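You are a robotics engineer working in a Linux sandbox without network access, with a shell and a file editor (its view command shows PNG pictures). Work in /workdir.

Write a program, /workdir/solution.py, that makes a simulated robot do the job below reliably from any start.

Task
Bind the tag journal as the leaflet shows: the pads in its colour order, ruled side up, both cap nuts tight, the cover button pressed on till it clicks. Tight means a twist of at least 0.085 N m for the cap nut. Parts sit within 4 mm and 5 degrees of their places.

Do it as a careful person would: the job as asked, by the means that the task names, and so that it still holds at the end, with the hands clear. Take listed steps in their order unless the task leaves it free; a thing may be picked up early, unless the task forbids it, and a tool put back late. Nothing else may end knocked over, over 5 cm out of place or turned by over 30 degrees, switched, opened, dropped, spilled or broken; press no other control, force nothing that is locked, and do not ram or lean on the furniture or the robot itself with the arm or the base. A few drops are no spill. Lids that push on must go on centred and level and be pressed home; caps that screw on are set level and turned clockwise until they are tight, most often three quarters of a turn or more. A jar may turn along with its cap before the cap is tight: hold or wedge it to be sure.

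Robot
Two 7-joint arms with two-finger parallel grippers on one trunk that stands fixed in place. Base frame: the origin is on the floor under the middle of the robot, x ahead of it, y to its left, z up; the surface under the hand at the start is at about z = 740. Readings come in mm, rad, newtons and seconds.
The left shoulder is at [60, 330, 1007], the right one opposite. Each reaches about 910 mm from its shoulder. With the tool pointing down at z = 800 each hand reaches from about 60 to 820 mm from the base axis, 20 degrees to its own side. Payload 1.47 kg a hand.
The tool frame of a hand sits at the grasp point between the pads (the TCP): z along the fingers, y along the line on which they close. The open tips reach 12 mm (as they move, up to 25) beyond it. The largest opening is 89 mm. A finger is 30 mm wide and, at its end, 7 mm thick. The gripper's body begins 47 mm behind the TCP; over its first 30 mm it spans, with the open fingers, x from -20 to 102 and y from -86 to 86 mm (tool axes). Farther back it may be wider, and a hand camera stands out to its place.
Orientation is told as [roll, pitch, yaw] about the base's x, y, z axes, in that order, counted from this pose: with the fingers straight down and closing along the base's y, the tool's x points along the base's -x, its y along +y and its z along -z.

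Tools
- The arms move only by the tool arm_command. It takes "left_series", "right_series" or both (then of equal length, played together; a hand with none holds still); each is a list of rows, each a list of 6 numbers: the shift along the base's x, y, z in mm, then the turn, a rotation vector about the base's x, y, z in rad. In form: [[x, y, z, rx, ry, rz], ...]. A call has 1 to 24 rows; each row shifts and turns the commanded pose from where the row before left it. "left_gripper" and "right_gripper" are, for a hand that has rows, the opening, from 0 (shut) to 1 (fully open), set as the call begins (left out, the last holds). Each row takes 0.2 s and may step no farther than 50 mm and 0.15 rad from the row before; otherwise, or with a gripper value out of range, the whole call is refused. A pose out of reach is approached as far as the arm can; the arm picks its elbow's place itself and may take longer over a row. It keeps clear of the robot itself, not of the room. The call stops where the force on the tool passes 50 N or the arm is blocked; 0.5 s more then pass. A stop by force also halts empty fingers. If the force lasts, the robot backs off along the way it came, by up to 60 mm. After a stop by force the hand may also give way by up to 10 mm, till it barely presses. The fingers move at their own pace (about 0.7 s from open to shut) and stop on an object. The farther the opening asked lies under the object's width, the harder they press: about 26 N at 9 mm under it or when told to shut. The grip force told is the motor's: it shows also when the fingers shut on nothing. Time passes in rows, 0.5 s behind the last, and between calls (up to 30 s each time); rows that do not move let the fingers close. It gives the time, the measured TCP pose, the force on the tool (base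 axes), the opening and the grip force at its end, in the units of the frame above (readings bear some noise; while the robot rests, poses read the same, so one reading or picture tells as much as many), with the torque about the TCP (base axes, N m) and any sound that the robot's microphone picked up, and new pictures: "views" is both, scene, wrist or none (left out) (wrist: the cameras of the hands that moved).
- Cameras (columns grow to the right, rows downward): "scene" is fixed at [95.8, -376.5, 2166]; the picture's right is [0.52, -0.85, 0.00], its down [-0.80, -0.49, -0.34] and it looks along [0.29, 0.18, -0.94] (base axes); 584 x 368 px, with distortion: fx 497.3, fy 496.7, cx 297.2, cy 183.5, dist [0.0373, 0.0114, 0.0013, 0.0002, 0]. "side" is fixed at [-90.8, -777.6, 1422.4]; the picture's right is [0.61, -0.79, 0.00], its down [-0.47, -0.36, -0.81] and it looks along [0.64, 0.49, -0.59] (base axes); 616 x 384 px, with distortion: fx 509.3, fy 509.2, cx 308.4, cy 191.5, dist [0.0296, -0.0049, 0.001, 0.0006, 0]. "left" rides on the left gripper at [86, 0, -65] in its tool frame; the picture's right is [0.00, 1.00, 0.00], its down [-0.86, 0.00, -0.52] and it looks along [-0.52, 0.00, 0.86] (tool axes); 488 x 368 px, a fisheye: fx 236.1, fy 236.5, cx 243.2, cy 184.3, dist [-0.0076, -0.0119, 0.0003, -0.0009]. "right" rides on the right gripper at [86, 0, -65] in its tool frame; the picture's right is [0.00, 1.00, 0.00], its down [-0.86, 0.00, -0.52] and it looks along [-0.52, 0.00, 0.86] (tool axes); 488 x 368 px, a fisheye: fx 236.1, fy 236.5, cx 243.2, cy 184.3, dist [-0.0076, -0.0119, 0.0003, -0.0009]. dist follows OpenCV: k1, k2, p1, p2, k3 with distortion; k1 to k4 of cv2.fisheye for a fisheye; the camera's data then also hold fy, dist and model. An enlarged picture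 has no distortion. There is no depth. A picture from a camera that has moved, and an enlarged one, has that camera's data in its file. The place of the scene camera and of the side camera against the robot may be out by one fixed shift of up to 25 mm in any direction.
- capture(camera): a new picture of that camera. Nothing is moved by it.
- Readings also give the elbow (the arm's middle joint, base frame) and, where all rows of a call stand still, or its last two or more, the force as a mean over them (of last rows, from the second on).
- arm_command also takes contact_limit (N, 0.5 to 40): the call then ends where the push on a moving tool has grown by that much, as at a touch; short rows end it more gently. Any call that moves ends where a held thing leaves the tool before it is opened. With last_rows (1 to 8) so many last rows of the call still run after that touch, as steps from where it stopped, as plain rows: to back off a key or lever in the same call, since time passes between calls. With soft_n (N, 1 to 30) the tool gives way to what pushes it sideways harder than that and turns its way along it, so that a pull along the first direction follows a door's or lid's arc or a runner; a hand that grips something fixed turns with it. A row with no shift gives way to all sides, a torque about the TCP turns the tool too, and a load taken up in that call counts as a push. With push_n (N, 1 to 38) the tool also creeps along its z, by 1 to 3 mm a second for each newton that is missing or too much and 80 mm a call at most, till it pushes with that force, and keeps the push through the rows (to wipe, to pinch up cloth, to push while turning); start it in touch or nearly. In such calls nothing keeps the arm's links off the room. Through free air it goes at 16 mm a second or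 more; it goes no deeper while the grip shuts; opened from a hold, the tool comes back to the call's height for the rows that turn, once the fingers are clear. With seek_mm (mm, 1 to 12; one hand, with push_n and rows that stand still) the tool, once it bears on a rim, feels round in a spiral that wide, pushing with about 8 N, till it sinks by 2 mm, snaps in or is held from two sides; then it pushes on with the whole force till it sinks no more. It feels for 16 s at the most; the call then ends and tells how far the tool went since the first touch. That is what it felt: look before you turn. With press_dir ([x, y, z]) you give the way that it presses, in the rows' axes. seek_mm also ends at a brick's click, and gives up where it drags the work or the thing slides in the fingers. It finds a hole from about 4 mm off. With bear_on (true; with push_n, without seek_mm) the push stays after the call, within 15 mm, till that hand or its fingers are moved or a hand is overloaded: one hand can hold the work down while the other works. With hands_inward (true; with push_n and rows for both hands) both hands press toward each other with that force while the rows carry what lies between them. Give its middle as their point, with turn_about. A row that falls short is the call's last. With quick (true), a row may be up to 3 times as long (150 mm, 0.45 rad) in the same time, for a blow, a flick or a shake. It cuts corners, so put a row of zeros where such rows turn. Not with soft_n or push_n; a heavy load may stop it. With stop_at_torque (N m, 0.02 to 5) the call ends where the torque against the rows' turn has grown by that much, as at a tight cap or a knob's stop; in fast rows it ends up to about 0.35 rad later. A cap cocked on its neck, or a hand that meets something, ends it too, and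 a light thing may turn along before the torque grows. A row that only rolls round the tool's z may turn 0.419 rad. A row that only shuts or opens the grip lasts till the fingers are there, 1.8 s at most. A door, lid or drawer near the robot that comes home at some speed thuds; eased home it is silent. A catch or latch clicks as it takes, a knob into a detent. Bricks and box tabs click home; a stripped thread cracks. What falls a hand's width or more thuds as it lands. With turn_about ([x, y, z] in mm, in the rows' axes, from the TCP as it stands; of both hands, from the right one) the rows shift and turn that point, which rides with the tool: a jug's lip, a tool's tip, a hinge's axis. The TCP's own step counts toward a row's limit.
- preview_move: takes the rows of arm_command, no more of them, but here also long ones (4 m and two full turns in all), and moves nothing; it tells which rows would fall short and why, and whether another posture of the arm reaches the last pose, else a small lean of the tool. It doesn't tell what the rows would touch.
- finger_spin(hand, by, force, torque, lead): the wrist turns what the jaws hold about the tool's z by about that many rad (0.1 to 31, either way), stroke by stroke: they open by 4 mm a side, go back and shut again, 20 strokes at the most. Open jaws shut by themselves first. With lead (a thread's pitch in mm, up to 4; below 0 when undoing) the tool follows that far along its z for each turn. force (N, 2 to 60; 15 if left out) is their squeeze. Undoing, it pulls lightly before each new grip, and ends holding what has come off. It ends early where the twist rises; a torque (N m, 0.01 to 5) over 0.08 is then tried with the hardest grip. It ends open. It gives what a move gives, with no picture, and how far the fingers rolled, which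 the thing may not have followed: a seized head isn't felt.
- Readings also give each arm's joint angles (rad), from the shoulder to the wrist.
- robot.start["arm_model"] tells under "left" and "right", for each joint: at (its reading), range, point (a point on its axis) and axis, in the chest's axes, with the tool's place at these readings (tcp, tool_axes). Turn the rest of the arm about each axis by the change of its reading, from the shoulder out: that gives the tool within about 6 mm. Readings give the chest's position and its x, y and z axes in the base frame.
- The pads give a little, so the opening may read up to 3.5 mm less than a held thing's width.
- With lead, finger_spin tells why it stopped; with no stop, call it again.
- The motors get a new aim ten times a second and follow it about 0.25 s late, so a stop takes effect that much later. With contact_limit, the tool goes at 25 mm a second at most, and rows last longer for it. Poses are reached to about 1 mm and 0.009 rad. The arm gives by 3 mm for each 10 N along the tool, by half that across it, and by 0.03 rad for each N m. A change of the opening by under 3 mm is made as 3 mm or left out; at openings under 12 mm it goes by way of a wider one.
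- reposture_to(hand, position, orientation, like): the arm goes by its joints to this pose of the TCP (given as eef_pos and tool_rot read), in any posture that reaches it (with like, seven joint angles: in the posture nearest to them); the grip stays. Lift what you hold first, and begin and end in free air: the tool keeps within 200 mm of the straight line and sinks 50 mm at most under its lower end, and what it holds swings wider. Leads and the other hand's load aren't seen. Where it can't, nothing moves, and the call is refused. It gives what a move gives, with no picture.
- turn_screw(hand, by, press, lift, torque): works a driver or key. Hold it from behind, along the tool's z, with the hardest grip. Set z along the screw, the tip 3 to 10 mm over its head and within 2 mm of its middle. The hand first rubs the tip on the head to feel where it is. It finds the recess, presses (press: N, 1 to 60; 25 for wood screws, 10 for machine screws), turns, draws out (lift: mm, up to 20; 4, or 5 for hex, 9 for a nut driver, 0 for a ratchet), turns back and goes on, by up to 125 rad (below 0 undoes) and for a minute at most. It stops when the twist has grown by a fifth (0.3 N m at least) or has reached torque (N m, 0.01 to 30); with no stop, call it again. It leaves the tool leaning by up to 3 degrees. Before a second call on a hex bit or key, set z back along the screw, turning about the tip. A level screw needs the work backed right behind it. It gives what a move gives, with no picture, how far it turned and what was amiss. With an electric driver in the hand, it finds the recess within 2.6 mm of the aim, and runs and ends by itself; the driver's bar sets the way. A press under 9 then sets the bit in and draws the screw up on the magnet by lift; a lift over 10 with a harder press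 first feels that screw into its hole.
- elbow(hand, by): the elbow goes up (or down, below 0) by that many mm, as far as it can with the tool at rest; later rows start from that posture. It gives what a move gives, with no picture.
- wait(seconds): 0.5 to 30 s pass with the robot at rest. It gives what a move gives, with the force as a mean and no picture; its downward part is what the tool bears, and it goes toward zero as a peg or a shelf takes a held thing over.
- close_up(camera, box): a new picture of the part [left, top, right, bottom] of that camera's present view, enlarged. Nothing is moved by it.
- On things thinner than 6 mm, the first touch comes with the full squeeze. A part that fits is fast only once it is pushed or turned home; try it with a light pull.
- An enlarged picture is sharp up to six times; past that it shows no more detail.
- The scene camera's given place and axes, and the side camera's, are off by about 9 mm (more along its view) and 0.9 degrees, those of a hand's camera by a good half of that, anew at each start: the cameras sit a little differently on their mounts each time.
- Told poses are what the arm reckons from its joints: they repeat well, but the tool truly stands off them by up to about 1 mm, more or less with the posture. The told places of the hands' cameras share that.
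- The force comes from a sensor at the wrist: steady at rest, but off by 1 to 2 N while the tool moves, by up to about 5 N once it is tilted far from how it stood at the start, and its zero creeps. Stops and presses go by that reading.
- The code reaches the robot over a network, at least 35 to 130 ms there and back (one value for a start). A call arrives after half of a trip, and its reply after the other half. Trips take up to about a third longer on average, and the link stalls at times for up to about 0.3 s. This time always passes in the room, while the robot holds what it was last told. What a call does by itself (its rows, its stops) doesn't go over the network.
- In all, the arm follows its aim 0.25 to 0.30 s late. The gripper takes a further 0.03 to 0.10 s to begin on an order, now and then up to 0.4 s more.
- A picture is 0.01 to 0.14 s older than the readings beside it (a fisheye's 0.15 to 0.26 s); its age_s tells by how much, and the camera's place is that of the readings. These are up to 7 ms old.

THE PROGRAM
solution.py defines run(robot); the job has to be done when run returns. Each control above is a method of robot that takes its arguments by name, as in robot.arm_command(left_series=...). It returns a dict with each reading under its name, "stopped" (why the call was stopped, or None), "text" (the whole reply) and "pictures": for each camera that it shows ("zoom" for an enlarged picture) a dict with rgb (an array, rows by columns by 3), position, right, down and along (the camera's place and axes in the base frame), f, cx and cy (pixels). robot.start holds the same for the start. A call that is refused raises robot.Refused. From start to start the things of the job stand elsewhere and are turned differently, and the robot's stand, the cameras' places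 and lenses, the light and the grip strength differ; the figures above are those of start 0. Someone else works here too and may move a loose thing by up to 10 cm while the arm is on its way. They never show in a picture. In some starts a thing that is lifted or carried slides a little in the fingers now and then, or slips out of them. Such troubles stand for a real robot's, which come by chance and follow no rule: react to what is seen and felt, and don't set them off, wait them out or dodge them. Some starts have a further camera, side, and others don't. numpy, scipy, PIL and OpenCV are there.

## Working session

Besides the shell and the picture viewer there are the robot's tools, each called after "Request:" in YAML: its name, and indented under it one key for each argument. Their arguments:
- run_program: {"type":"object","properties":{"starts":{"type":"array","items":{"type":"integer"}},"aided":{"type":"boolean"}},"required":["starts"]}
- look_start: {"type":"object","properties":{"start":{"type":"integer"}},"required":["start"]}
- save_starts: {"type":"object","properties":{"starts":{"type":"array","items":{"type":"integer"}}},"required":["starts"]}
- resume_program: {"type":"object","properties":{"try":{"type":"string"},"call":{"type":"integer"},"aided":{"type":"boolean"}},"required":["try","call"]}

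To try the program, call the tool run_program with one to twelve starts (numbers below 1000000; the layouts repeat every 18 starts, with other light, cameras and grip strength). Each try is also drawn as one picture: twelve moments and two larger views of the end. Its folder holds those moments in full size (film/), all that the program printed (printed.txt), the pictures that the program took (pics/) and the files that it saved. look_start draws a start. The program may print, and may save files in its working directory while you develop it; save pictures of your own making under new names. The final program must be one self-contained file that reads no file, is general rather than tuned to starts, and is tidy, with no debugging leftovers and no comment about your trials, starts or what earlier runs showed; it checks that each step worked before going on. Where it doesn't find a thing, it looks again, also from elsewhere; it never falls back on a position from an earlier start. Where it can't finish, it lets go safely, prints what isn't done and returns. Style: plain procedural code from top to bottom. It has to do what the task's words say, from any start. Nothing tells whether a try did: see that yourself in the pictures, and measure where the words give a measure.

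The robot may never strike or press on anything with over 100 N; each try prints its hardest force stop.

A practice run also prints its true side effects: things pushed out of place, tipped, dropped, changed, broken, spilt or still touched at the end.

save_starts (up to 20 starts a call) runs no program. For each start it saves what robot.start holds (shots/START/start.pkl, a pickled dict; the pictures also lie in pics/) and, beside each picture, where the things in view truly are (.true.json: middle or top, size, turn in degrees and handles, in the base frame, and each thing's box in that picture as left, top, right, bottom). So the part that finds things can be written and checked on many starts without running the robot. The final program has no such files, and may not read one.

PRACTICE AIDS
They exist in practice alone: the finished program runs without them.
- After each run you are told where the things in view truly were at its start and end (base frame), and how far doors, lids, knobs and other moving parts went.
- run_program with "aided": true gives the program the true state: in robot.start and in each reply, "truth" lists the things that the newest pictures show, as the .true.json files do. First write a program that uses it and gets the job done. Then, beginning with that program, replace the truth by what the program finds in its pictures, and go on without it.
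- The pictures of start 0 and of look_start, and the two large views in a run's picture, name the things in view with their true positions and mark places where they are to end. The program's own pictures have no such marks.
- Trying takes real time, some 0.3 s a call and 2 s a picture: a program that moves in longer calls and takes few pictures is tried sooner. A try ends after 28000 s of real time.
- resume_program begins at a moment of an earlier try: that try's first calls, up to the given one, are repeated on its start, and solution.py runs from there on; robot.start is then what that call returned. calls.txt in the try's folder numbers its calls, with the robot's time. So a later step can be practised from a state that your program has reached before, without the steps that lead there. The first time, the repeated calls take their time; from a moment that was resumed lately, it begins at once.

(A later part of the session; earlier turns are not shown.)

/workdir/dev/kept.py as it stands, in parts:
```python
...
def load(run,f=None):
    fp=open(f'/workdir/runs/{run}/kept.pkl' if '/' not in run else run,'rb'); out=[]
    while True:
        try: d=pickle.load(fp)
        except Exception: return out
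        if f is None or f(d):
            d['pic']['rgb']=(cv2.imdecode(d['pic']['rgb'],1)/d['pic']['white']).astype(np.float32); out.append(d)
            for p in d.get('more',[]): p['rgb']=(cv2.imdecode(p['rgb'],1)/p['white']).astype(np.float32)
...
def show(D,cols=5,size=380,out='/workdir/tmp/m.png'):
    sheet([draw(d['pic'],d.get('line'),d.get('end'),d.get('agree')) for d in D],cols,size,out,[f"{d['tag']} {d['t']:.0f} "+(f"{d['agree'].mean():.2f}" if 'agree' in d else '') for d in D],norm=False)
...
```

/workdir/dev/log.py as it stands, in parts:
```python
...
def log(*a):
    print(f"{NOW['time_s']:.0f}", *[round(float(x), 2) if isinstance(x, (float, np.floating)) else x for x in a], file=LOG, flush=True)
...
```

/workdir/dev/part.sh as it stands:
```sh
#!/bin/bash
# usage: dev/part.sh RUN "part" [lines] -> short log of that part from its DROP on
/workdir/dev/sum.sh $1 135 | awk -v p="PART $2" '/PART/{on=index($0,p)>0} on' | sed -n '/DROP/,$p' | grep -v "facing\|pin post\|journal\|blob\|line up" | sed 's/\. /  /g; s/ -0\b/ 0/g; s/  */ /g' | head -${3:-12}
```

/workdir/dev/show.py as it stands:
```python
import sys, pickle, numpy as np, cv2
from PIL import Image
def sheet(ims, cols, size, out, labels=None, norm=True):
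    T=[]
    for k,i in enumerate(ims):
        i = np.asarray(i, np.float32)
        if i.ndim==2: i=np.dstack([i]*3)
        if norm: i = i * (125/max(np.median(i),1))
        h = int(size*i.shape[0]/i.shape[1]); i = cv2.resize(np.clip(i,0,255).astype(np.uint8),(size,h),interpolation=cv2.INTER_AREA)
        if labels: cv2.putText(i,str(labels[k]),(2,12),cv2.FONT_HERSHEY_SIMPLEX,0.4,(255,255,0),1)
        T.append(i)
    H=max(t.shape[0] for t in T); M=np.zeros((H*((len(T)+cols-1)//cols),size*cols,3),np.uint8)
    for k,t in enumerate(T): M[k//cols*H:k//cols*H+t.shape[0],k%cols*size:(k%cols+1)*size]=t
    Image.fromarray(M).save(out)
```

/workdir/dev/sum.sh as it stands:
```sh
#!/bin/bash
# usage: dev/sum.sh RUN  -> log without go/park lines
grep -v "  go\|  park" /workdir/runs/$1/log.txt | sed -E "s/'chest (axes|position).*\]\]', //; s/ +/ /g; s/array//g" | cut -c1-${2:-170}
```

Request:
run_program:
  starts: [28,31,34,35,30,33]
  aided: true

```text
start 28: the program ran to its end; ended at 2013 s after 1020 calls; force stops 0; side effects: none; picture: runs/033_start28/film.png
truly, at the start (base frame, mm): paper pad middle [541.0, 174.0, 757.0], turned -87.0 degrees; paper pad middle [463.0, -358.0, 757.0], turned -95.0 degrees; paper pad middle [558.0, -1.0, 757.0], turned -85.0 degrees; paper pad middle [534.0, 262.0, 757.0], turned -87.0 degrees; paper pad middle [449.0, -534.0, 757.0], turned -95.0 degrees; paper pad middle [472.0, -271.0, 757.0], turned -93.0 degrees; paper pad middle [548.0, 87.0, 757.0], turned -87.0 degrees; cover board middle [455.0, -446.0, 758.0], turned -95.0 degrees; binding strip middle [669.0, 184.0, 756.0], turned -95.0 degrees; cap nut middle [794.0, 95.0, 747.0], turned -79.0 degrees; cap nut middle [681.0, -290.0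, 747.0], turned -100.0 degrees; cover button middle [802.0, -484.0, 746.0], turned -20.0 degrees; back board middle [565.0, -150.0, 783.0], turned -90.0 degrees; paper rest middle [543.0, 130.0, 747.0], turned -86.0 degrees; fittings board middle [666.0, 149.0, 747.0], turned -95.0 degrees; paper rest middle [456.0, -402.0, 747.0], turned -95.0 degrees
truly, at the end (base frame, mm): paper pad middle [566.0, -148.0, 759.0], turned -91.0 degrees; paper pad middle [565.0, -148.0, 765.0], turned -91.0 degrees; paper pad middle [565.0, -147.0, 771.0], turned -91.0 degrees; paper pad middle [565.0, -147.0, 777.0], turned -91.0 degrees; paper pad middle [566.0, -147.0, 783.0], turned -91.0 degrees; paper pad middle [565.0, -147.0, 789.0], turned -91.0 degrees; paper pad middle [565.0, -147.0, 795.0], turned -91.0 degrees; cover board middle [565.0, -146.0, 802.0], turned -92.0 degrees; binding strip middle [627.0, -148.0, 804.0], turned 88.0 degrees; cap nut middle [627.0, -167.0, 814.0], turned -123.0 degrees; cap nut middle [627.0, -131.0, 814.0], turned 132.0 degrees; cover button middle [527.0, -205.0, 750.0], turned -31.0 degrees; paper rest middle [456.0, -402.0, 747.0], turned -95.0 degrees; fittings board middle [697.0, -450.0, 743.0], turned -90.0 degrees
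pad 1: forced drop
pad 2: forced drop
pad 3: forced drop
pad 4: forced drop
pad 5: forced drop
pad 6: forced drop
pad 7: forced drop
cover: forced drop
strip: forced drop
strip: the fingers did not close on it
strip: the fingers did not close on it
strip: forced drop
first cap nut: forced drop
first cap nut: forced drop
second cap nut: it is out of reach
second cap nut: the fingers did not close on it
second cap nut: it is out of reach
second cap nut: the fingers did not close on it
second cap nut: the fingers did not close on it
second cap nut: it is out of reach
second cap nut: the fingers did not close on it
second cap nut: forced drop
button: forced drop
button: a pose is out of reach
button: a pose is out of reach
button: a pose is out of reach
button: a pose is out of reach
button: a pose is out of reach
button: a pose is out of reach
button: a pose is out of reach
button: a pose is out of reach
button: a pose is out of reach
button: a pose is out of reach
button: a pose is out of reach
Not done: button

start 31: the program ran to its end; ended at 1233 s after 620 calls; force stops 0; side effects: none; picture: runs/033_start31/film.png
truly, at the start (base frame, mm): paper pad middle [565.0, 147.0, 757.0], turned -78.0 degrees; paper pad middle [613.0, -383.0, 757.0], turned -73.0 degrees; paper pad middle [609.0, -24.0, 757.0], turned -76.0 degrees; paper pad middle [545.0, 232.0, 757.0], turned -78.0 degrees; paper pad middle [665.0, -552.0, 757.0], turned -73.0 degrees; paper pad middle [589.0, -299.0, 757.0], turned -72.0 degrees; paper pad middle [585.0, 61.0, 757.0], turned -78.0 degrees; cover board middle [639.0, -468.0, 758.0], turned -73.0 degrees; binding strip middle [779.0, 232.0, 756.0], turned -97.0 degrees; cap nut middle [777.0, -62.0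, 747.0], turned -32.0 degrees; cap nut middle [782.0, -328.0, 747.0], turned 155.0 degrees; cover button middle [823.0, -337.0, 746.0], turned 164.0 degrees; paper rest middle [574.0, 104.0, 747.0], turned -77.0 degrees; back board middle [665.0, -150.0, 783.0], turned -90.0 degrees; fittings board middle [775.0, 197.0, 747.0], turned -97.0 degrees; paper rest middle [623.0, -427.0, 747.0], turned -73.0 degrees
truly, at the end (base frame, mm): paper pad middle [666.0, -150.0, 759.0], turned -91.0 degrees; paper pad middle [666.0, -150.0, 765.0], turned -91.0 degrees; paper pad middle [666.0, -150.0, 771.0], turned -91.0 degrees; paper pad middle [666.0, -150.0, 777.0], turned -90.0 degrees; paper pad middle [667.0, -150.0, 783.0], turned -90.0 degrees; paper pad middle [666.0, -149.0, 789.0], turned -91.0 degrees; paper pad middle [666.0, -150.0, 795.0], turned -91.0 degrees; cover board middle [665.0, -150.0, 802.0], turned -91.0 degrees; binding strip middle [728.0, -150.0, 804.0], turned -91.0 degrees; cap nut middle [777.0, -62.0, 747.0], turned -32.0 degrees; cap nut middle [728.0, -132.0, 814.0], turned -145.0 degrees; cover button middle [823.0, -337.0, 746.0], turned 164.0 degrees; paper rest middle [623.0, -427.0, 747.0], turned -73.0 degrees
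pad 3: forced drop
pad 4: forced drop
pad 5: forced drop
pad 6: forced drop
pad 6: the fingers did not close on it
pad 7: forced drop
cover: stopped in row 4 (right hand): the held thing left the tool
cover: forced drop
strip: stopped in row 10 (right hand): the held thing left the tool
strip: forced drop
first cap nut: it found no way there; nothing moved
second cap nut: the fingers did not close on it
second cap nut: it is out of reach
second cap nut: the fingers did not close on it
second cap nut: it is out of reach
second cap nut: it is out of reach
second cap nut: it is out of reach
second cap nut: the fingers did not close on it
second cap nut: it is out of reach
second cap nut: it is out of reach
second cap nut: the fingers did not close on it
second cap nut: it is out of reach
second cap nut: the fingers did not close on it
Not done: second cap nut, button

start 34: the program ran to its end; ended at 1349 s after 574 calls; force stops 0; side effects: none; picture: runs/033_start34/film.png
truly, at the start (base frame, mm): paper pad middle [427.0, 165.0, 757.0], turned -73.0 degrees; paper pad middle [515.0, -373.0, 757.0], turned -100.0 degrees; paper pad middle [486.0, -1.0, 757.0], turned -71.0 degrees; paper pad middle [400.0, 248.0, 757.0], turned -73.0 degrees; paper pad middle [485.0, -547.0, 757.0], turned -100.0 degrees; paper pad middle [532.0, -287.0, 757.0], turned -99.0 degrees; paper pad middle [455.0, 81.0, 757.0], turned -73.0 degrees; cover board middle [499.0, -460.0, 758.0], turned -100.0 degrees; binding strip middle [663.0, 189.0, 756.0], turned -93.0 degrees; cap nut middle [604.0, -52.0, 747.0], turned 0.0 degrees; cap nut middle [676.0, -307.0, 747.0], turned 123.0 degrees; cover button middle [829.0, -435.0, 746.0], turned 21.0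 degrees; paper rest middle [440.0, 122.0, 747.0], turned -72.0 degrees; fittings board middle [661.0, 154.0, 747.0], turned -93.0 degrees; back board middle [565.0, -150.0, 783.0], turned -90.0 degrees
truly, at the end (base frame, mm): paper pad middle [566.0, -150.0, 759.0], turned -90.0 degrees; paper pad middle [566.0, -150.0, 765.0], turned -90.0 degrees; paper pad middle [566.0, -150.0, 771.0], turned -90.0 degrees; paper pad middle [566.0, -150.0, 777.0], turned -90.0 degrees; paper pad middle [566.0, -150.0, 783.0], turned -90.0 degrees; paper pad middle [566.0, -150.0, 789.0], turned -90.0 degrees; paper pad middle [566.0, -150.0, 795.0], turned -90.0 degrees; cover board middle [565.0, -150.0, 802.0], turned -90.0 degrees; binding strip middle [627.0, -150.0, 804.0], turned -90.0 degrees; cap nut middle [627.0, -132.0, 814.0], turned -77.0 degrees; cap nut middle [627.0, -168.0, 814.0], turned 125.0 degrees; cover button middle [530.0, -150.0, 808.0], turned 20.0 degrees; paper rest middle [504.0, -416.0, 747.0], turned -100.0 degrees; fittings board middle [697.0, -450.0, 743.0], turned -90.0 degrees
pad 1: forced drop
pad 2: forced drop
pad 4: forced drop
pad 6: forced drop
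pad 7: forced drop
strip: forced drop
strip: forced drop
strip: the fingers did not close on it
second cap nut: forced drop
button: forced drop
button: forced drop
The journal is bound.

start 35: the program ran to its end; ended at 1402 s after 609 calls; force stops 0; side effects: none; picture: runs/033_start35/film.png
truly, at the start (base frame, mm): paper pad middle [487.0, 139.0, 757.0], turned -86.0 degrees; paper pad middle [418.0, -401.0, 757.0], turned -74.0 degrees; paper pad middle [506.0, -36.0, 757.0], turned -84.0 degrees; paper pad middle [479.0, 227.0, 757.0], turned -86.0 degrees; paper pad middle [467.0, -570.0, 757.0], turned -74.0 degrees; paper pad middle [395.0, -316.0, 757.0], turned -72.0 degrees; paper pad middle [495.0, 51.0, 757.0], turned -86.0 degrees; cover board middle [442.0, -485.0, 758.0], turned -74.0 degrees; binding strip middle [677.0, 67.0, 756.0], turned -97.0 degrees; cap nut middle [711.0, -139.0, 747.0], turned -99.0 degrees; cap nut middle [674.0, -267.0, 747.0], turned 55.0 degrees; cover button middle [583.0, -451.0, 746.0], turned 153.0 degrees; back board middle [565.0, -200.0, 783.0], turned -90.0 degrees; paper rest middle [489.0, 95.0, 747.0], turned -85.0 degrees; paper rest middle [427.0, -444.0, 747.0], turned -74.0 degrees; leaflet middle [856.0, -209.0, 873.0], turned -86.0 degrees
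truly, at the end (base frame, mm): paper pad middle [566.0, -199.0, 759.0], turned -90.0 degrees; paper pad middle [567.0, -199.0, 765.0], turned -90.0 degrees; paper pad middle [567.0, -199.0, 771.0], turned -90.0 degrees; paper pad middle [567.0, -198.0, 777.0], turned -90.0 degrees; paper pad middle [566.0, -198.0, 783.0], turned -90.0 degrees; paper pad middle [566.0, -199.0, 789.0], turned -90.0 degrees; paper pad middle [567.0, -199.0, 795.0], turned -90.0 degrees; cover board middle [566.0, -198.0, 802.0], turned -90.0 degrees; binding strip middle [628.0, -199.0, 804.0], turned 90.0 degrees; cap nut middle [628.0, -181.0, 814.0], turned -179.0 degrees; cap nut middle [628.0, -217.0, 814.0], turned 34.0 degrees; cover button middle [531.0, -198.0, 808.0], turned 157.0 degrees; paper rest middle [430.0, -451.0, 747.0], turned -74.0 degrees; fittings board middle [697.0, -500.0, 743.0], turned -90.0 degrees
pad 1: forced drop
pad 2: forced drop
pad 4: stopped in row 5 (right hand): the held thing left the tool
pad 4: forced drop
pad 5: forced drop
pad 6: forced drop
pad 7: forced drop
cover: forced drop
cover: forced drop
strip: forced drop
strip: forced drop
first cap nut: the fingers did not close on it
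first cap nut: forced drop
second cap nut: forced drop
second cap nut: forced drop
second cap nut: stopped in row 10 (right hand): the held thing left the tool
button: forced drop
The journal is bound.

start 30: the program ran to its end; ended at 2231 s after 958 calls; force stops 0; side effects: none; picture: runs/033_start30/film.png
truly, at the start (base frame, mm): paper pad middle [496.0, 114.0, 757.0], turned -102.0 degrees; paper pad middle [478.0, -438.0, 757.0], turned -75.0 degrees; paper pad middle [467.0, -60.0, 757.0], turned -100.0 degrees; paper pad middle [512.0, 200.0, 757.0], turned -102.0 degrees; paper pad middle [525.0, -608.0, 757.0], turned -75.0 degrees; paper pad middle [457.0, -353.0, 757.0], turned -74.0 degrees; paper pad middle [479.0, 27.0, 757.0], turned -102.0 degrees; cover board middle [501.0, -523.0, 758.0], turned -75.0 degrees; binding strip middle [641.0, 20.0, 756.0], turned -81.0 degrees; cap nut middle [615.0, -42.0, 747.0], turned 95.0 degrees; cap nut middle [750.0, -361.0, 747.0], turned -62.0 degrees; cover button middle [686.0, -288.0, 746.0], turned -71.0 degrees; paper rest middle [486.0, 71.0, 747.0], turned -101.0 degrees; back board middle [565.0, -200.0, 783.0], turned -90.0 degrees; fittings board middle [647.0, -15.0, 747.0], turned -81.0 degrees; paper rest middle [487.0, -481.0, 747.0], turned -75.0 degrees
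truly, at the end (base frame, mm): paper pad middle [566.0, -199.0, 759.0], turned -90.0 degrees; paper pad middle [566.0, -199.0, 765.0], turned -90.0 degrees; paper pad middle [566.0, -199.0, 771.0], turned -90.0 degrees; paper pad middle [566.0, -198.0, 777.0], turned -90.0 degrees; paper pad middle [566.0, -198.0, 783.0], turned -90.0 degrees; paper pad middle [566.0, -198.0, 789.0], turned -90.0 degrees; paper pad middle [566.0, -198.0, 795.0], turned -91.0 degrees; cover board middle [566.0, -198.0, 802.0], turned -91.0 degrees; binding strip middle [627.0, -198.0, 804.0], turned 89.0 degrees; cap nut middle [627.0, -181.0, 814.0], turned 86.0 degrees; cap nut middle [627.0, -217.0, 814.0], turned -35.0 degrees; cover button middle [531.0, -197.0, 808.0], turned -73.0 degrees; paper rest middle [487.0, -482.0, 747.0], turned -75.0 degrees; fittings board middle [697.0, -500.0, 743.0], turned -90.0 degrees
pad 1: forced drop
pad 3: forced drop
pad 3: it could not be brought to its place
pad 3: it could not be brought to its place
pad 3: it could not be brought to its place
pad 3: the fingers did not close on it
pad 4: forced drop
pad 4: stopped in row 9 (right hand): the held thing left the tool
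pad 4: it could not be brought to its place
pad 4: it could not be brought to its place
pad 4: it could not be brought to its place
pad 4: the fingers did not close on it
pad 6: forced drop
pad 7: stopped in row 2 (right hand): the held thing left the tool
cover: forced drop
cover: forced drop
cover: stopped in row 5 (right hand): the held thing left the tool
strip: forced drop
strip: forced drop
first cap nut: forced drop
first cap nut: forced drop
second cap nut: forced drop
The journal is bound.

start 33: the program ran to its end; ended at 1232 s after 632 calls; force stops 0; side effects: none; picture: runs/033_start33/film.png
truly, at the start (base frame, mm): paper pad middle [488.0, 114.0, 757.0], turned -110.0 degrees; paper pad middle [497.0, -419.0, 757.0], turned -110.0 degrees; paper pad middle [434.0, -54.0, 757.0], turned -108.0 degrees; paper pad middle [517.0, 197.0, 757.0], turned -110.0 degrees; paper pad middle [438.0, -585.0, 757.0], turned -110.0 degrees; paper pad middle [528.0, -337.0, 757.0], turned -108.0 degrees; paper pad middle [460.0, 31.0, 757.0], turned -110.0 degrees; cover board middle [467.0, -502.0, 758.0], turned -110.0 degrees; binding strip middle [663.0, 128.0, 756.0], turned -98.0 degrees; cap nut middle [728.0, 202.0, 747.0], turned 46.0 degrees; cap nut middle [712.0, -470.0, 753.0], turned -63.0 degrees; cover button middle [707.0, -279.0, 746.0], turned 63.0 degrees; paper rest middle [473.0, 73.0, 747.0], turned -109.0 degrees; back board middle [565.0, -200.0, 783.0], turned -90.0 degrees; fittings board middle [658.0, 94.0, 747.0], turned -98.0 degrees
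truly, at the end (base frame, mm): paper pad middle [566.0, -200.0, 759.0], turned -91.0 degrees; paper pad middle [567.0, -200.0, 765.0], turned -90.0 degrees; paper pad middle [567.0, -200.0, 771.0], turned -90.0 degrees; paper pad middle [566.0, -200.0, 777.0], turned -91.0 degrees; paper pad middle [567.0, -200.0, 783.0], turned -90.0 degrees; paper pad middle [567.0, -201.0, 789.0], turned -90.0 degrees; paper pad middle [567.0, -200.0, 795.0], turned -90.0 degrees; cover board middle [565.0, -200.0, 802.0], turned -90.0 degrees; binding strip middle [441.0, -352.0, 742.0], turned -102.0 degrees; cap nut middle [728.0, 202.0, 747.0], turned 46.0 degrees; cap nut middle [712.0, -470.0, 753.0], turned -63.0 degrees; cover button middle [707.0, -279.0, 746.0], turned 63.0 degrees; paper rest middle [441.0, -436.0, 747.0], turned -97.0 degrees; fittings board middle [688.0, -500.0, 743.0], turned -99.0 degrees
pad 1: forced drop
pad 2: forced drop
pad 2: the fingers did not close on it
pad 3: stopped in row 7 (right hand): the held thing left the tool
pad 4: forced drop
pad 4: stopped in row 7 (right hand): the held thing left the tool
pad 6: forced drop
cover: forced drop
strip: forced drop
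strip: forced drop
strip: a pose is out of reach
strip: a pose is out of reach
strip: a pose is out of reach
strip: a pose is out of reach
strip: a pose is out of reach
strip: a pose is out of reach
strip: a pose is out of reach
strip: a pose is out of reach
strip: a pose is out of reach
strip: a pose is out of reach
Not done: strip, first cap nut, second cap nut, button
```

```bash
cd /workdir; dev/sum.sh 033_start31 130 | awk '/PART second/{on=1} on' | grep -v "pin post\|facing\|blob" | head -24; echo; dev/sum.sh 033_start28 130 | awk '/PART button/{on=1} on' | sed -n '/DROP/,$p' | head -8;  sed -n '/PART button/,$p' runs/033_start28/log.txt | grep -B3 -m1 "SETBACK.*reach" | sed -E 's/ +/ /g' | cut -c1-330
```

```text
980 PART second cap nut
991 inspect second cap nut [ 782.52 -328.21 748. ] [([ 749.52, -192.21, 748. , 0. ])]
995 inspect second cap nut [ 749.52 -192.21 759. ] [([ 617.52, -185.21, 759. , 0. ]), ([777.52, -63.21, 748. , 0. ])]
998 inspect second cap nut [ 617.52 -185.21 759. ] [([ 593.52, -185.21, 748. , 0. ])]
1001 inspect second cap nut [ 593.52 -185.21 759. ] [([ 584.52, -163.21, 759. , 0. ]), ([ 596.52, -186.21, 759. , 0. ])]
1003 inspect second cap nut [ 584.52 -163.21 759. ] [([ 584.52, -163.21, 748. , 0. ]), ([ 584.52, -138.21, 759. , 0. ])]
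1006 stance nut 0.0 -0.04 [ 584.86 -157.61 753. 0. 0. 0. ]
1006 measure nut [ 584.57 -156.36 760.4 0. 0. 0. ] [0.4 0.41 0.4 0.42]
1006 grasp nut 5.37 right [ 573.57 -156.36 776.67 -0. -0. 0. ] False
1014 pick nut right [ 573.57 -156.36 776.67 -0. -0. 0. ] 4.03 4.9
1017 SETBACK second cap nut the fingers did not close on it
1025 inspect second cap nut [ 584.57 -156.36 759. ] [([ 583.57, -162.36, 759. , 0. ]), ([ 584.57, -137.36, 759. , 0. ])]
1028 stance nut 0.01 -0.07 [ 584.69 -157.18 753.2 0. 0. 0. ]
1028 measure nut [ 584.65 -156.55 754.62 0. 0. 0. ] [0.38 0.52 0.45 0.42]
1028 grasp nut inf left [ 584.65 -156.55 770.89 -3.14 -0. 0. ] False
1028 SETBACK second cap nut it is out of reach
1039 inspect second cap nut [ 584.65 -156.55 759. ] [([ 583.65, -163.55, 748. , 0. ]), ([ 583.65, -137.55, 759. , 0. ])]
1042 stance nut 0.0 -0.04 [ 584.84 -158.19 753. 0. 0. 0. ]
1042 measure nut [ 583.96 -157. 764.13 0. 0. 0. ] [0.36 0.45 0.42 0.46]
1042 grasp nut 8.29 right [ 572.96 -157. 780.4 0. -0. 0. ] False
1050 pick nut right [ 572.96 -157. 780.4 0. -0. 0. ] 0.5 5.3
1053 SETBACK second cap nut the fingers did not close on it
1063 inspect second cap nut [ 583.96 -157. 759. ] [([ 583.96, -162. , 759. , 0. ]), ([ 583.96, -138. , 759. , 0. ])]
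1066 stance nut 0.0 -0.06 [ 584.9 -156.88 753.84 0. 0. 0. ]

1606 DROP button [ 529.3 -143.5 857.1 0. -0. 0. ]
1608 SETBACK button forced drop
1616 inspect button [ 529.29 -143.39 815. ] [([ 579.43, -135.67, 815. , 0. ])]
1617 inspect button [ 579.43 -135.67 815. ] [([ 582.43, -135.81, 815. , 0. ])]
1617 measure button [ 582.77 -137.72 824.7 0. 0. 0. ] [0.33 0.42 0.32 0.38]
1620 inspect button [ 582.43 -135.81 815. ] [([ 582.29, -156.39, 815. , 0. ]), ([ 525.72, -211.39, 748. , 0. ])]
1621 inspect button [ 582.29 -156.39 815. ] [([ 582.15, -158.1 , 815. , 0. ]), ([ 525.57, -211.53, 748. , 0. ])]
1621 measure button [ 582.8 -156.16 823.46 0. 0. 0. ] [0.5 0.5 0.38 0.38]
1710 go right [179.6 -46.8 831.6 1.19 0.25 0. ] [ 0.94 -0.47 0.33 3. 0.38 0.37 -0.28] 88.3 [-0.1, -1.4, -1.2] None []
1710 inspect button [197.35 17.18 748. ] []
1714 go right [ 173.1 -190.6 876.3 0.59 0.25 -0. ] [ 1.87 -2.02 -0.77 3.16 -1.02 1.93 1.2 ] 88.3 [-0.3, -1.1, -1.2] None ['right hand out of reach, approached as far as the arm can: row 8 (row 8: joint 2, 4 at its end (1 is at the shoulder); short by 30.0 mm and 0.122 rad)']
1714 SETBACK button a pose is out of reach
```

```bash
cd /workdir && dev/part.sh 033_start30 "pad 3" 22; echo;  dev/sum.sh 033_start33 130 | awk '/PART strip/{on=1} on' | grep -v "pin post\|facing\|blob" | sed -n '/DROP/,$p' | grep -v inspect | head -40; sed -n '/PART strip/,$p' runs/033_start33/log.txt | grep -B3 -m1 "SETBACK.*reach" | sed -E 's/ +/ /g' | cut -c1-330
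```

```text
239 DROP pad [ 450.4 -106.5 826.1 0.12 0 0 ]
241 SETBACK pad 3 forced drop
250 inspect pad 3 [ 450.54 -106.27 756 ] [([ 446.54, -110.27, 756 , 0.16])]
250 measure pad [ 447.63 -112.55 754.2 0.13 0.01 0.26] [1.]
250 grasp pad 10.09 right [ 450.38 -117.08 769.88 0.13 0.01 0.26] True
261 draw [ 447.63 -112.55 778.78 0.51 0 0 ] [-63.59 -48.54 0 ] [ 384 -160.5 764.6 0.51 0 0 ] None
266 inspect pad 3 [ 447.63 -112.55 756 ] [([ 447.63, -112.55, 756 , 0.1 ])]
266 measure pad [ 447.27 -115.12 753.68 0.13 0.01 0.28] [1.]
266 grasp pad 10.06 right [ 450.29 -119.99 769.21 0.13 0.01 0.28] True
277 draw [ 447.27 -115.12 778.25 0.51 0 0 ] [-63.22 -49.02 0 ] [ 385.6 -163.2 764.4 0.51 0 0 ] None
282 inspect pad 3 [ 447.27 -115.12 756 ] [([ 447.27, -115.12, 756 , 0.1 ])]
282 measure pad [ 447.44 -115.07 753.57 0.13 0.01 0.28] [1.]
282 grasp pad 10.06 right [ 450.47 -119.93 769.1 0.13 0.01 0.28] True
293 draw [ 447.44 -115.07 778.15 0.51 0 0 ] [-63.18 -49.07 0 ] [ 385.9 -163.7 764.4 0.5 0 0 ] None
298 inspect pad 3 [ 447.44 -115.07 756 ] [([ 447.44, -115.07, 756 , 0.1 ])]
298 measure pad [ 446.95 -114.89 753.39 0.13 0.01 0.28] [1.]
298 grasp pad 10.06 right [ 449.93 -119.76 768.93 0.13 0.01 0.28] True
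309 draw [ 446.95 -114.89 777.97 0.51 0 0 ] [-63.28 -48.94 0 ] [ 384.8 -162.5 764.5 0.51 0 0 ] None
314 inspect pad 3 [ 446.95 -114.89 756 ] [([ 446.95, -114.89, 756 , 0.16])]
314 measure pad [ 447.12 -114.8 753.4 0.13 0 0.27] [1.]
314 grasp pad 10.06 right [ 450.11 -119.47 768.99 0.13 0 0.27] True
325 draw [ 447.12 -114.8 777.97 0.51 0 0 ] [-63.41 -48.78 0 ] [ 385.9 -161.4 764.5 0.51 0.01 0 ] None

595 DROP strip [651.5 100. 799.8 -0.24 0. -0. ]
597 SETBACK strip forced drop
608 measure strip [654.56 98.86 756.49 -0.42 -0.04 0.15] [0.83 0.86]
608 grasp strip 0.1 right [649.85 98.11 773.49 -0.42 -0. 0.15] True
623 pick strip right [649.85 98.11 773.49 -0.42 -0. 0.15] -0.19 58.0
625 DROP strip [640.6 -11. 804.2 -0.26 0. 0.09]
626 SETBACK strip forced drop
640 measure strip [638.14 -10.89 743.62 -0.27 0.11 0.01] [0.9]
640 grasp crosswise strip 1.08 right [638.11 -11. 764.53 1.3 0.01 0. ] False
648 pick crosswise strip right [638.11 -11. 764.53 1.3 0.01 0. ] -0.33 24.0
652 aside right [620. -40. 765.25 0.7 -0. 0. ] -0.55
668 measure strip [619.99 -39.44 742.65 -0.87 0.09 -0. ] [0.99]
668 grasp crosswise strip 1.02 right [620.04 -39.4 763.56 0.7 -0. -0. ] False
675 pick crosswise strip right [620.04 -39.4 763.56 0.7 -0. -0. ] 0.54 24.0
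679 aside right [620. -40. 765.21 0.7 -0. 0. ] -0.41
696 measure strip [620.03 -39.92 742.13 -0.88 0.07 -0. ] [0.95]
696 grasp crosswise strip 1.02 right [620.04 -39.91 763.05 0.69 -0. 0. ] False
704 pick crosswise strip right [620.04 -39.91 763.05 0.69 -0. 0. ] 1.15 24.0
708 aside right [620. -40. 765.22 0.7 0. 0. ] -0.42
724 measure strip [618.81 -39.95 743.07 -0.88 0.08 -0. ] [0.96]
724 grasp crosswise strip 1.02 right [618.87 -39.9 763.98 0.69 -0. 0. ] False
731 pick crosswise strip right [618.87 -39.9 763.98 0.69 -0. 0. ] 0.22 24.0
735 aside right [620. -40. 765.29 0.7 -0.01 0. ] -0.39
775 SETBACK strip a pose is out of reach
826 SETBACK strip a pose is out of reach
876 SETBACK strip a pose is out of reach
926 SETBACK strip a pose is out of reach
977 SETBACK strip a pose is out of reach
1027 SETBACK strip a pose is out of reach
1077 SETBACK strip a pose is out of reach
1127 SETBACK strip a pose is out of reach
1177 SETBACK strip a pose is out of reach
1227 SETBACK strip a pose is out of reach
774 go right [ 197.9 -422.2 810.2 -2.16 0.64 -0. ] [-0.42 -0.59 0.58 3.08 -0.24 0.98 2.36] 88.8 [0.0, -0.2, 0.4] None []
774 inspect strip [ 180.18 -445.14 756. ] [array([ 167.04, -388. , 756. , -0.52])]
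775 go right [ 194.9 -400.8 874.9 4.31 0.62 -0.01] [-0.14 -0.99 0.49 3.07 -0.13 1.32 2.1 ] 88.8 [0.2, -0.1, -0.2] None ["right hand out of reach, approached as far as the arm can: row 4 (row 4: the arm would meet the robot's body; short by 6.0 mm and 0.052 rad)"]
775 SETBACK strip a pose is out of reach
```

```bash
cd /workdir && dev/part.sh 033_start30 "pad 4" 12; dev/sum.sh 033_start30 130 | awk '/PART pad 3/{on=1} /PART pad 4/{on=0} on' | grep -v "facing\|inspect" | tail -16;  python3 - <<'E'
import sys; sys.path.insert(0,'dev')
from kept import *
import re
def times(run,pat): return [float(l.split()[0]) for l in open(f'runs/{run}/log.txt') if re.search(pat,l)]
T=times('033_start30',' draw ')
print(T)
t4=[t for t in T if t>times('033_start30','PART pad 4')[0]][0]
W=load('033_start30',lambda d:d['tag']=='wide')
D=[min(W,key=lambda d:abs(d['t']-t)) for t in (250,T[23]+5,t4-11,T[-1]+5)]
W=load('033_start33',lambda d:d['tag']=='wide'); D+=[min(W,key=lambda d:abs(d['t']-t)) for t in (637,665,748)]
W=load('033_start28',lambda d:d['tag']=='wide'); D+=[min(W,key=lambda d:abs(d['t']-t)) for t in (1616,)]
D+=load('033_start31',lambda d:d['tag']=='stance' and 1005<d['t']<1007)
show(D,5,380)
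E
```

```text
797 DROP pad [408.6 85.8 800.9 0.46 0 0 ]
798 SETBACK pad 4 forced drop
809 inspect pad 4 [408.73 85.57 756 ] [([408.73, 85.57, 756 , 0.42])]
809 measure pad [404.01 89.02 761.24 0.44 0.22 0.01] [1.]
809 grasp pad 0.13 right [403.96 89.14 777.79 0.44 0.22 0.01] True
816 pick pad right [403.96 89.14 777.79 0.44 0.22 0.01] 0.39 55.9
819 SETBACK pad 4 stopped in row 9 (right hand): the held thing left the tool
828 inspect pad 4 [ 408 -129.1 756 ] [([408 , -97.1 , 756 , 0.21])]
831 inspect pad 4 [408 -97.1 756 ] [([408 , -97.1 , 756 , 0.21])]
831 measure pad [407.13 -96.8 752.73 0.22 0.03 0.27] [0.95]
831 grasp pad 12.43 right [383.15 -95.92 768.92 0.22 0.03 0.27] False
842 draw [407.13 -96.8 777.31 0.59 0 0 ] [ -3.9 -17.57 0 ] [ 403.9 -115.2 776.9 0.59 0 0 ] None
697 measure pad [ 451.49 -113.88 751.78 -0.14 -0.01 0.23] [1.]
697 grasp pad 10.14 right [ 454.56 -118.08 767.49 -0.14 -0.01 0.23] True
708 draw [ 451.49 -113.88 776.35 0.5 -0. 0. ] [-63.74 -48.35 0. ] [ 389.2 -160.7 770.3 0.5 0.01 0.01] None
715 measure pad [ 430.86 -122.88 745.16 -0.01 -0.01 -0.01] [1.]
715 grasp pad 1.72 right [ 434.59 -122.78 761.28 -0.01 -0.01 -0.01] True
721 pick pad right [ 434.59 -122.78 761.28 -0.01 -0.01 -0.01] 9.72 68.1
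733 draw [ 430.86 -122.88 769.73 0.51 -0. 0. ] [-41.7 -16.93 0. ] [ 390.6 -139.3 770.3 0.51 0. 0. ] None
734 SETBACK pad 3 the fingers did not close on it
745 measure pad [ 394.26 -134.22 744.98 0.14 -0.01 -0.01] [1.]
745 grasp pad 0.04 right [ 397.84 -133.63 761.13 0.14 -0.01 -0.01] True
753 pick pad right [ 397.84 -133.63 761.13 0.14 -0.01 -0.01] -0.23 55.9
758 in hand pad [ -2.72 1.07 -17.21 0. 0.01 0. ] [ 0.45 1.57 -0.17 0. 0.01 0. ] [0.82]
759 line up [-0.2 -0.09 52.48] [-0. 0. 0.]
763 lower -0.97 True
769 measure pad [ 565.67 -198.63 772.88 0. -0. -0.01] [0.97]
769 seated pad [-0.56 -0.09 -1.12 0. -0. -0.01]
[261.0, 277.0, 293.0, 309.0, 325.0, 341.0, 357.0, 372.0, 393.0, 409.0, 425.0, 441.0, 457.0, 473.0, 489.0, 506.0, 527.0, 543.0, 559.0, 575.0, 591.0, 607.0, 623.0, 639.0, 661.0, 677.0, 692.0, 708.0, 733.0, 842.0, 859.0, 875.0, 891.0, 908.0, 924.0, 940.0, 956.0, 979.0, 995.0, 1011.0, 1028.0, 1044.0, 1060.0, 1076.0, 1092.0, 1115.0, 1130.0, 1146.0, 1162.0, 1178.0, 1194.0, 1210.0, 1226.0, 1247.0, 1270.0]
```

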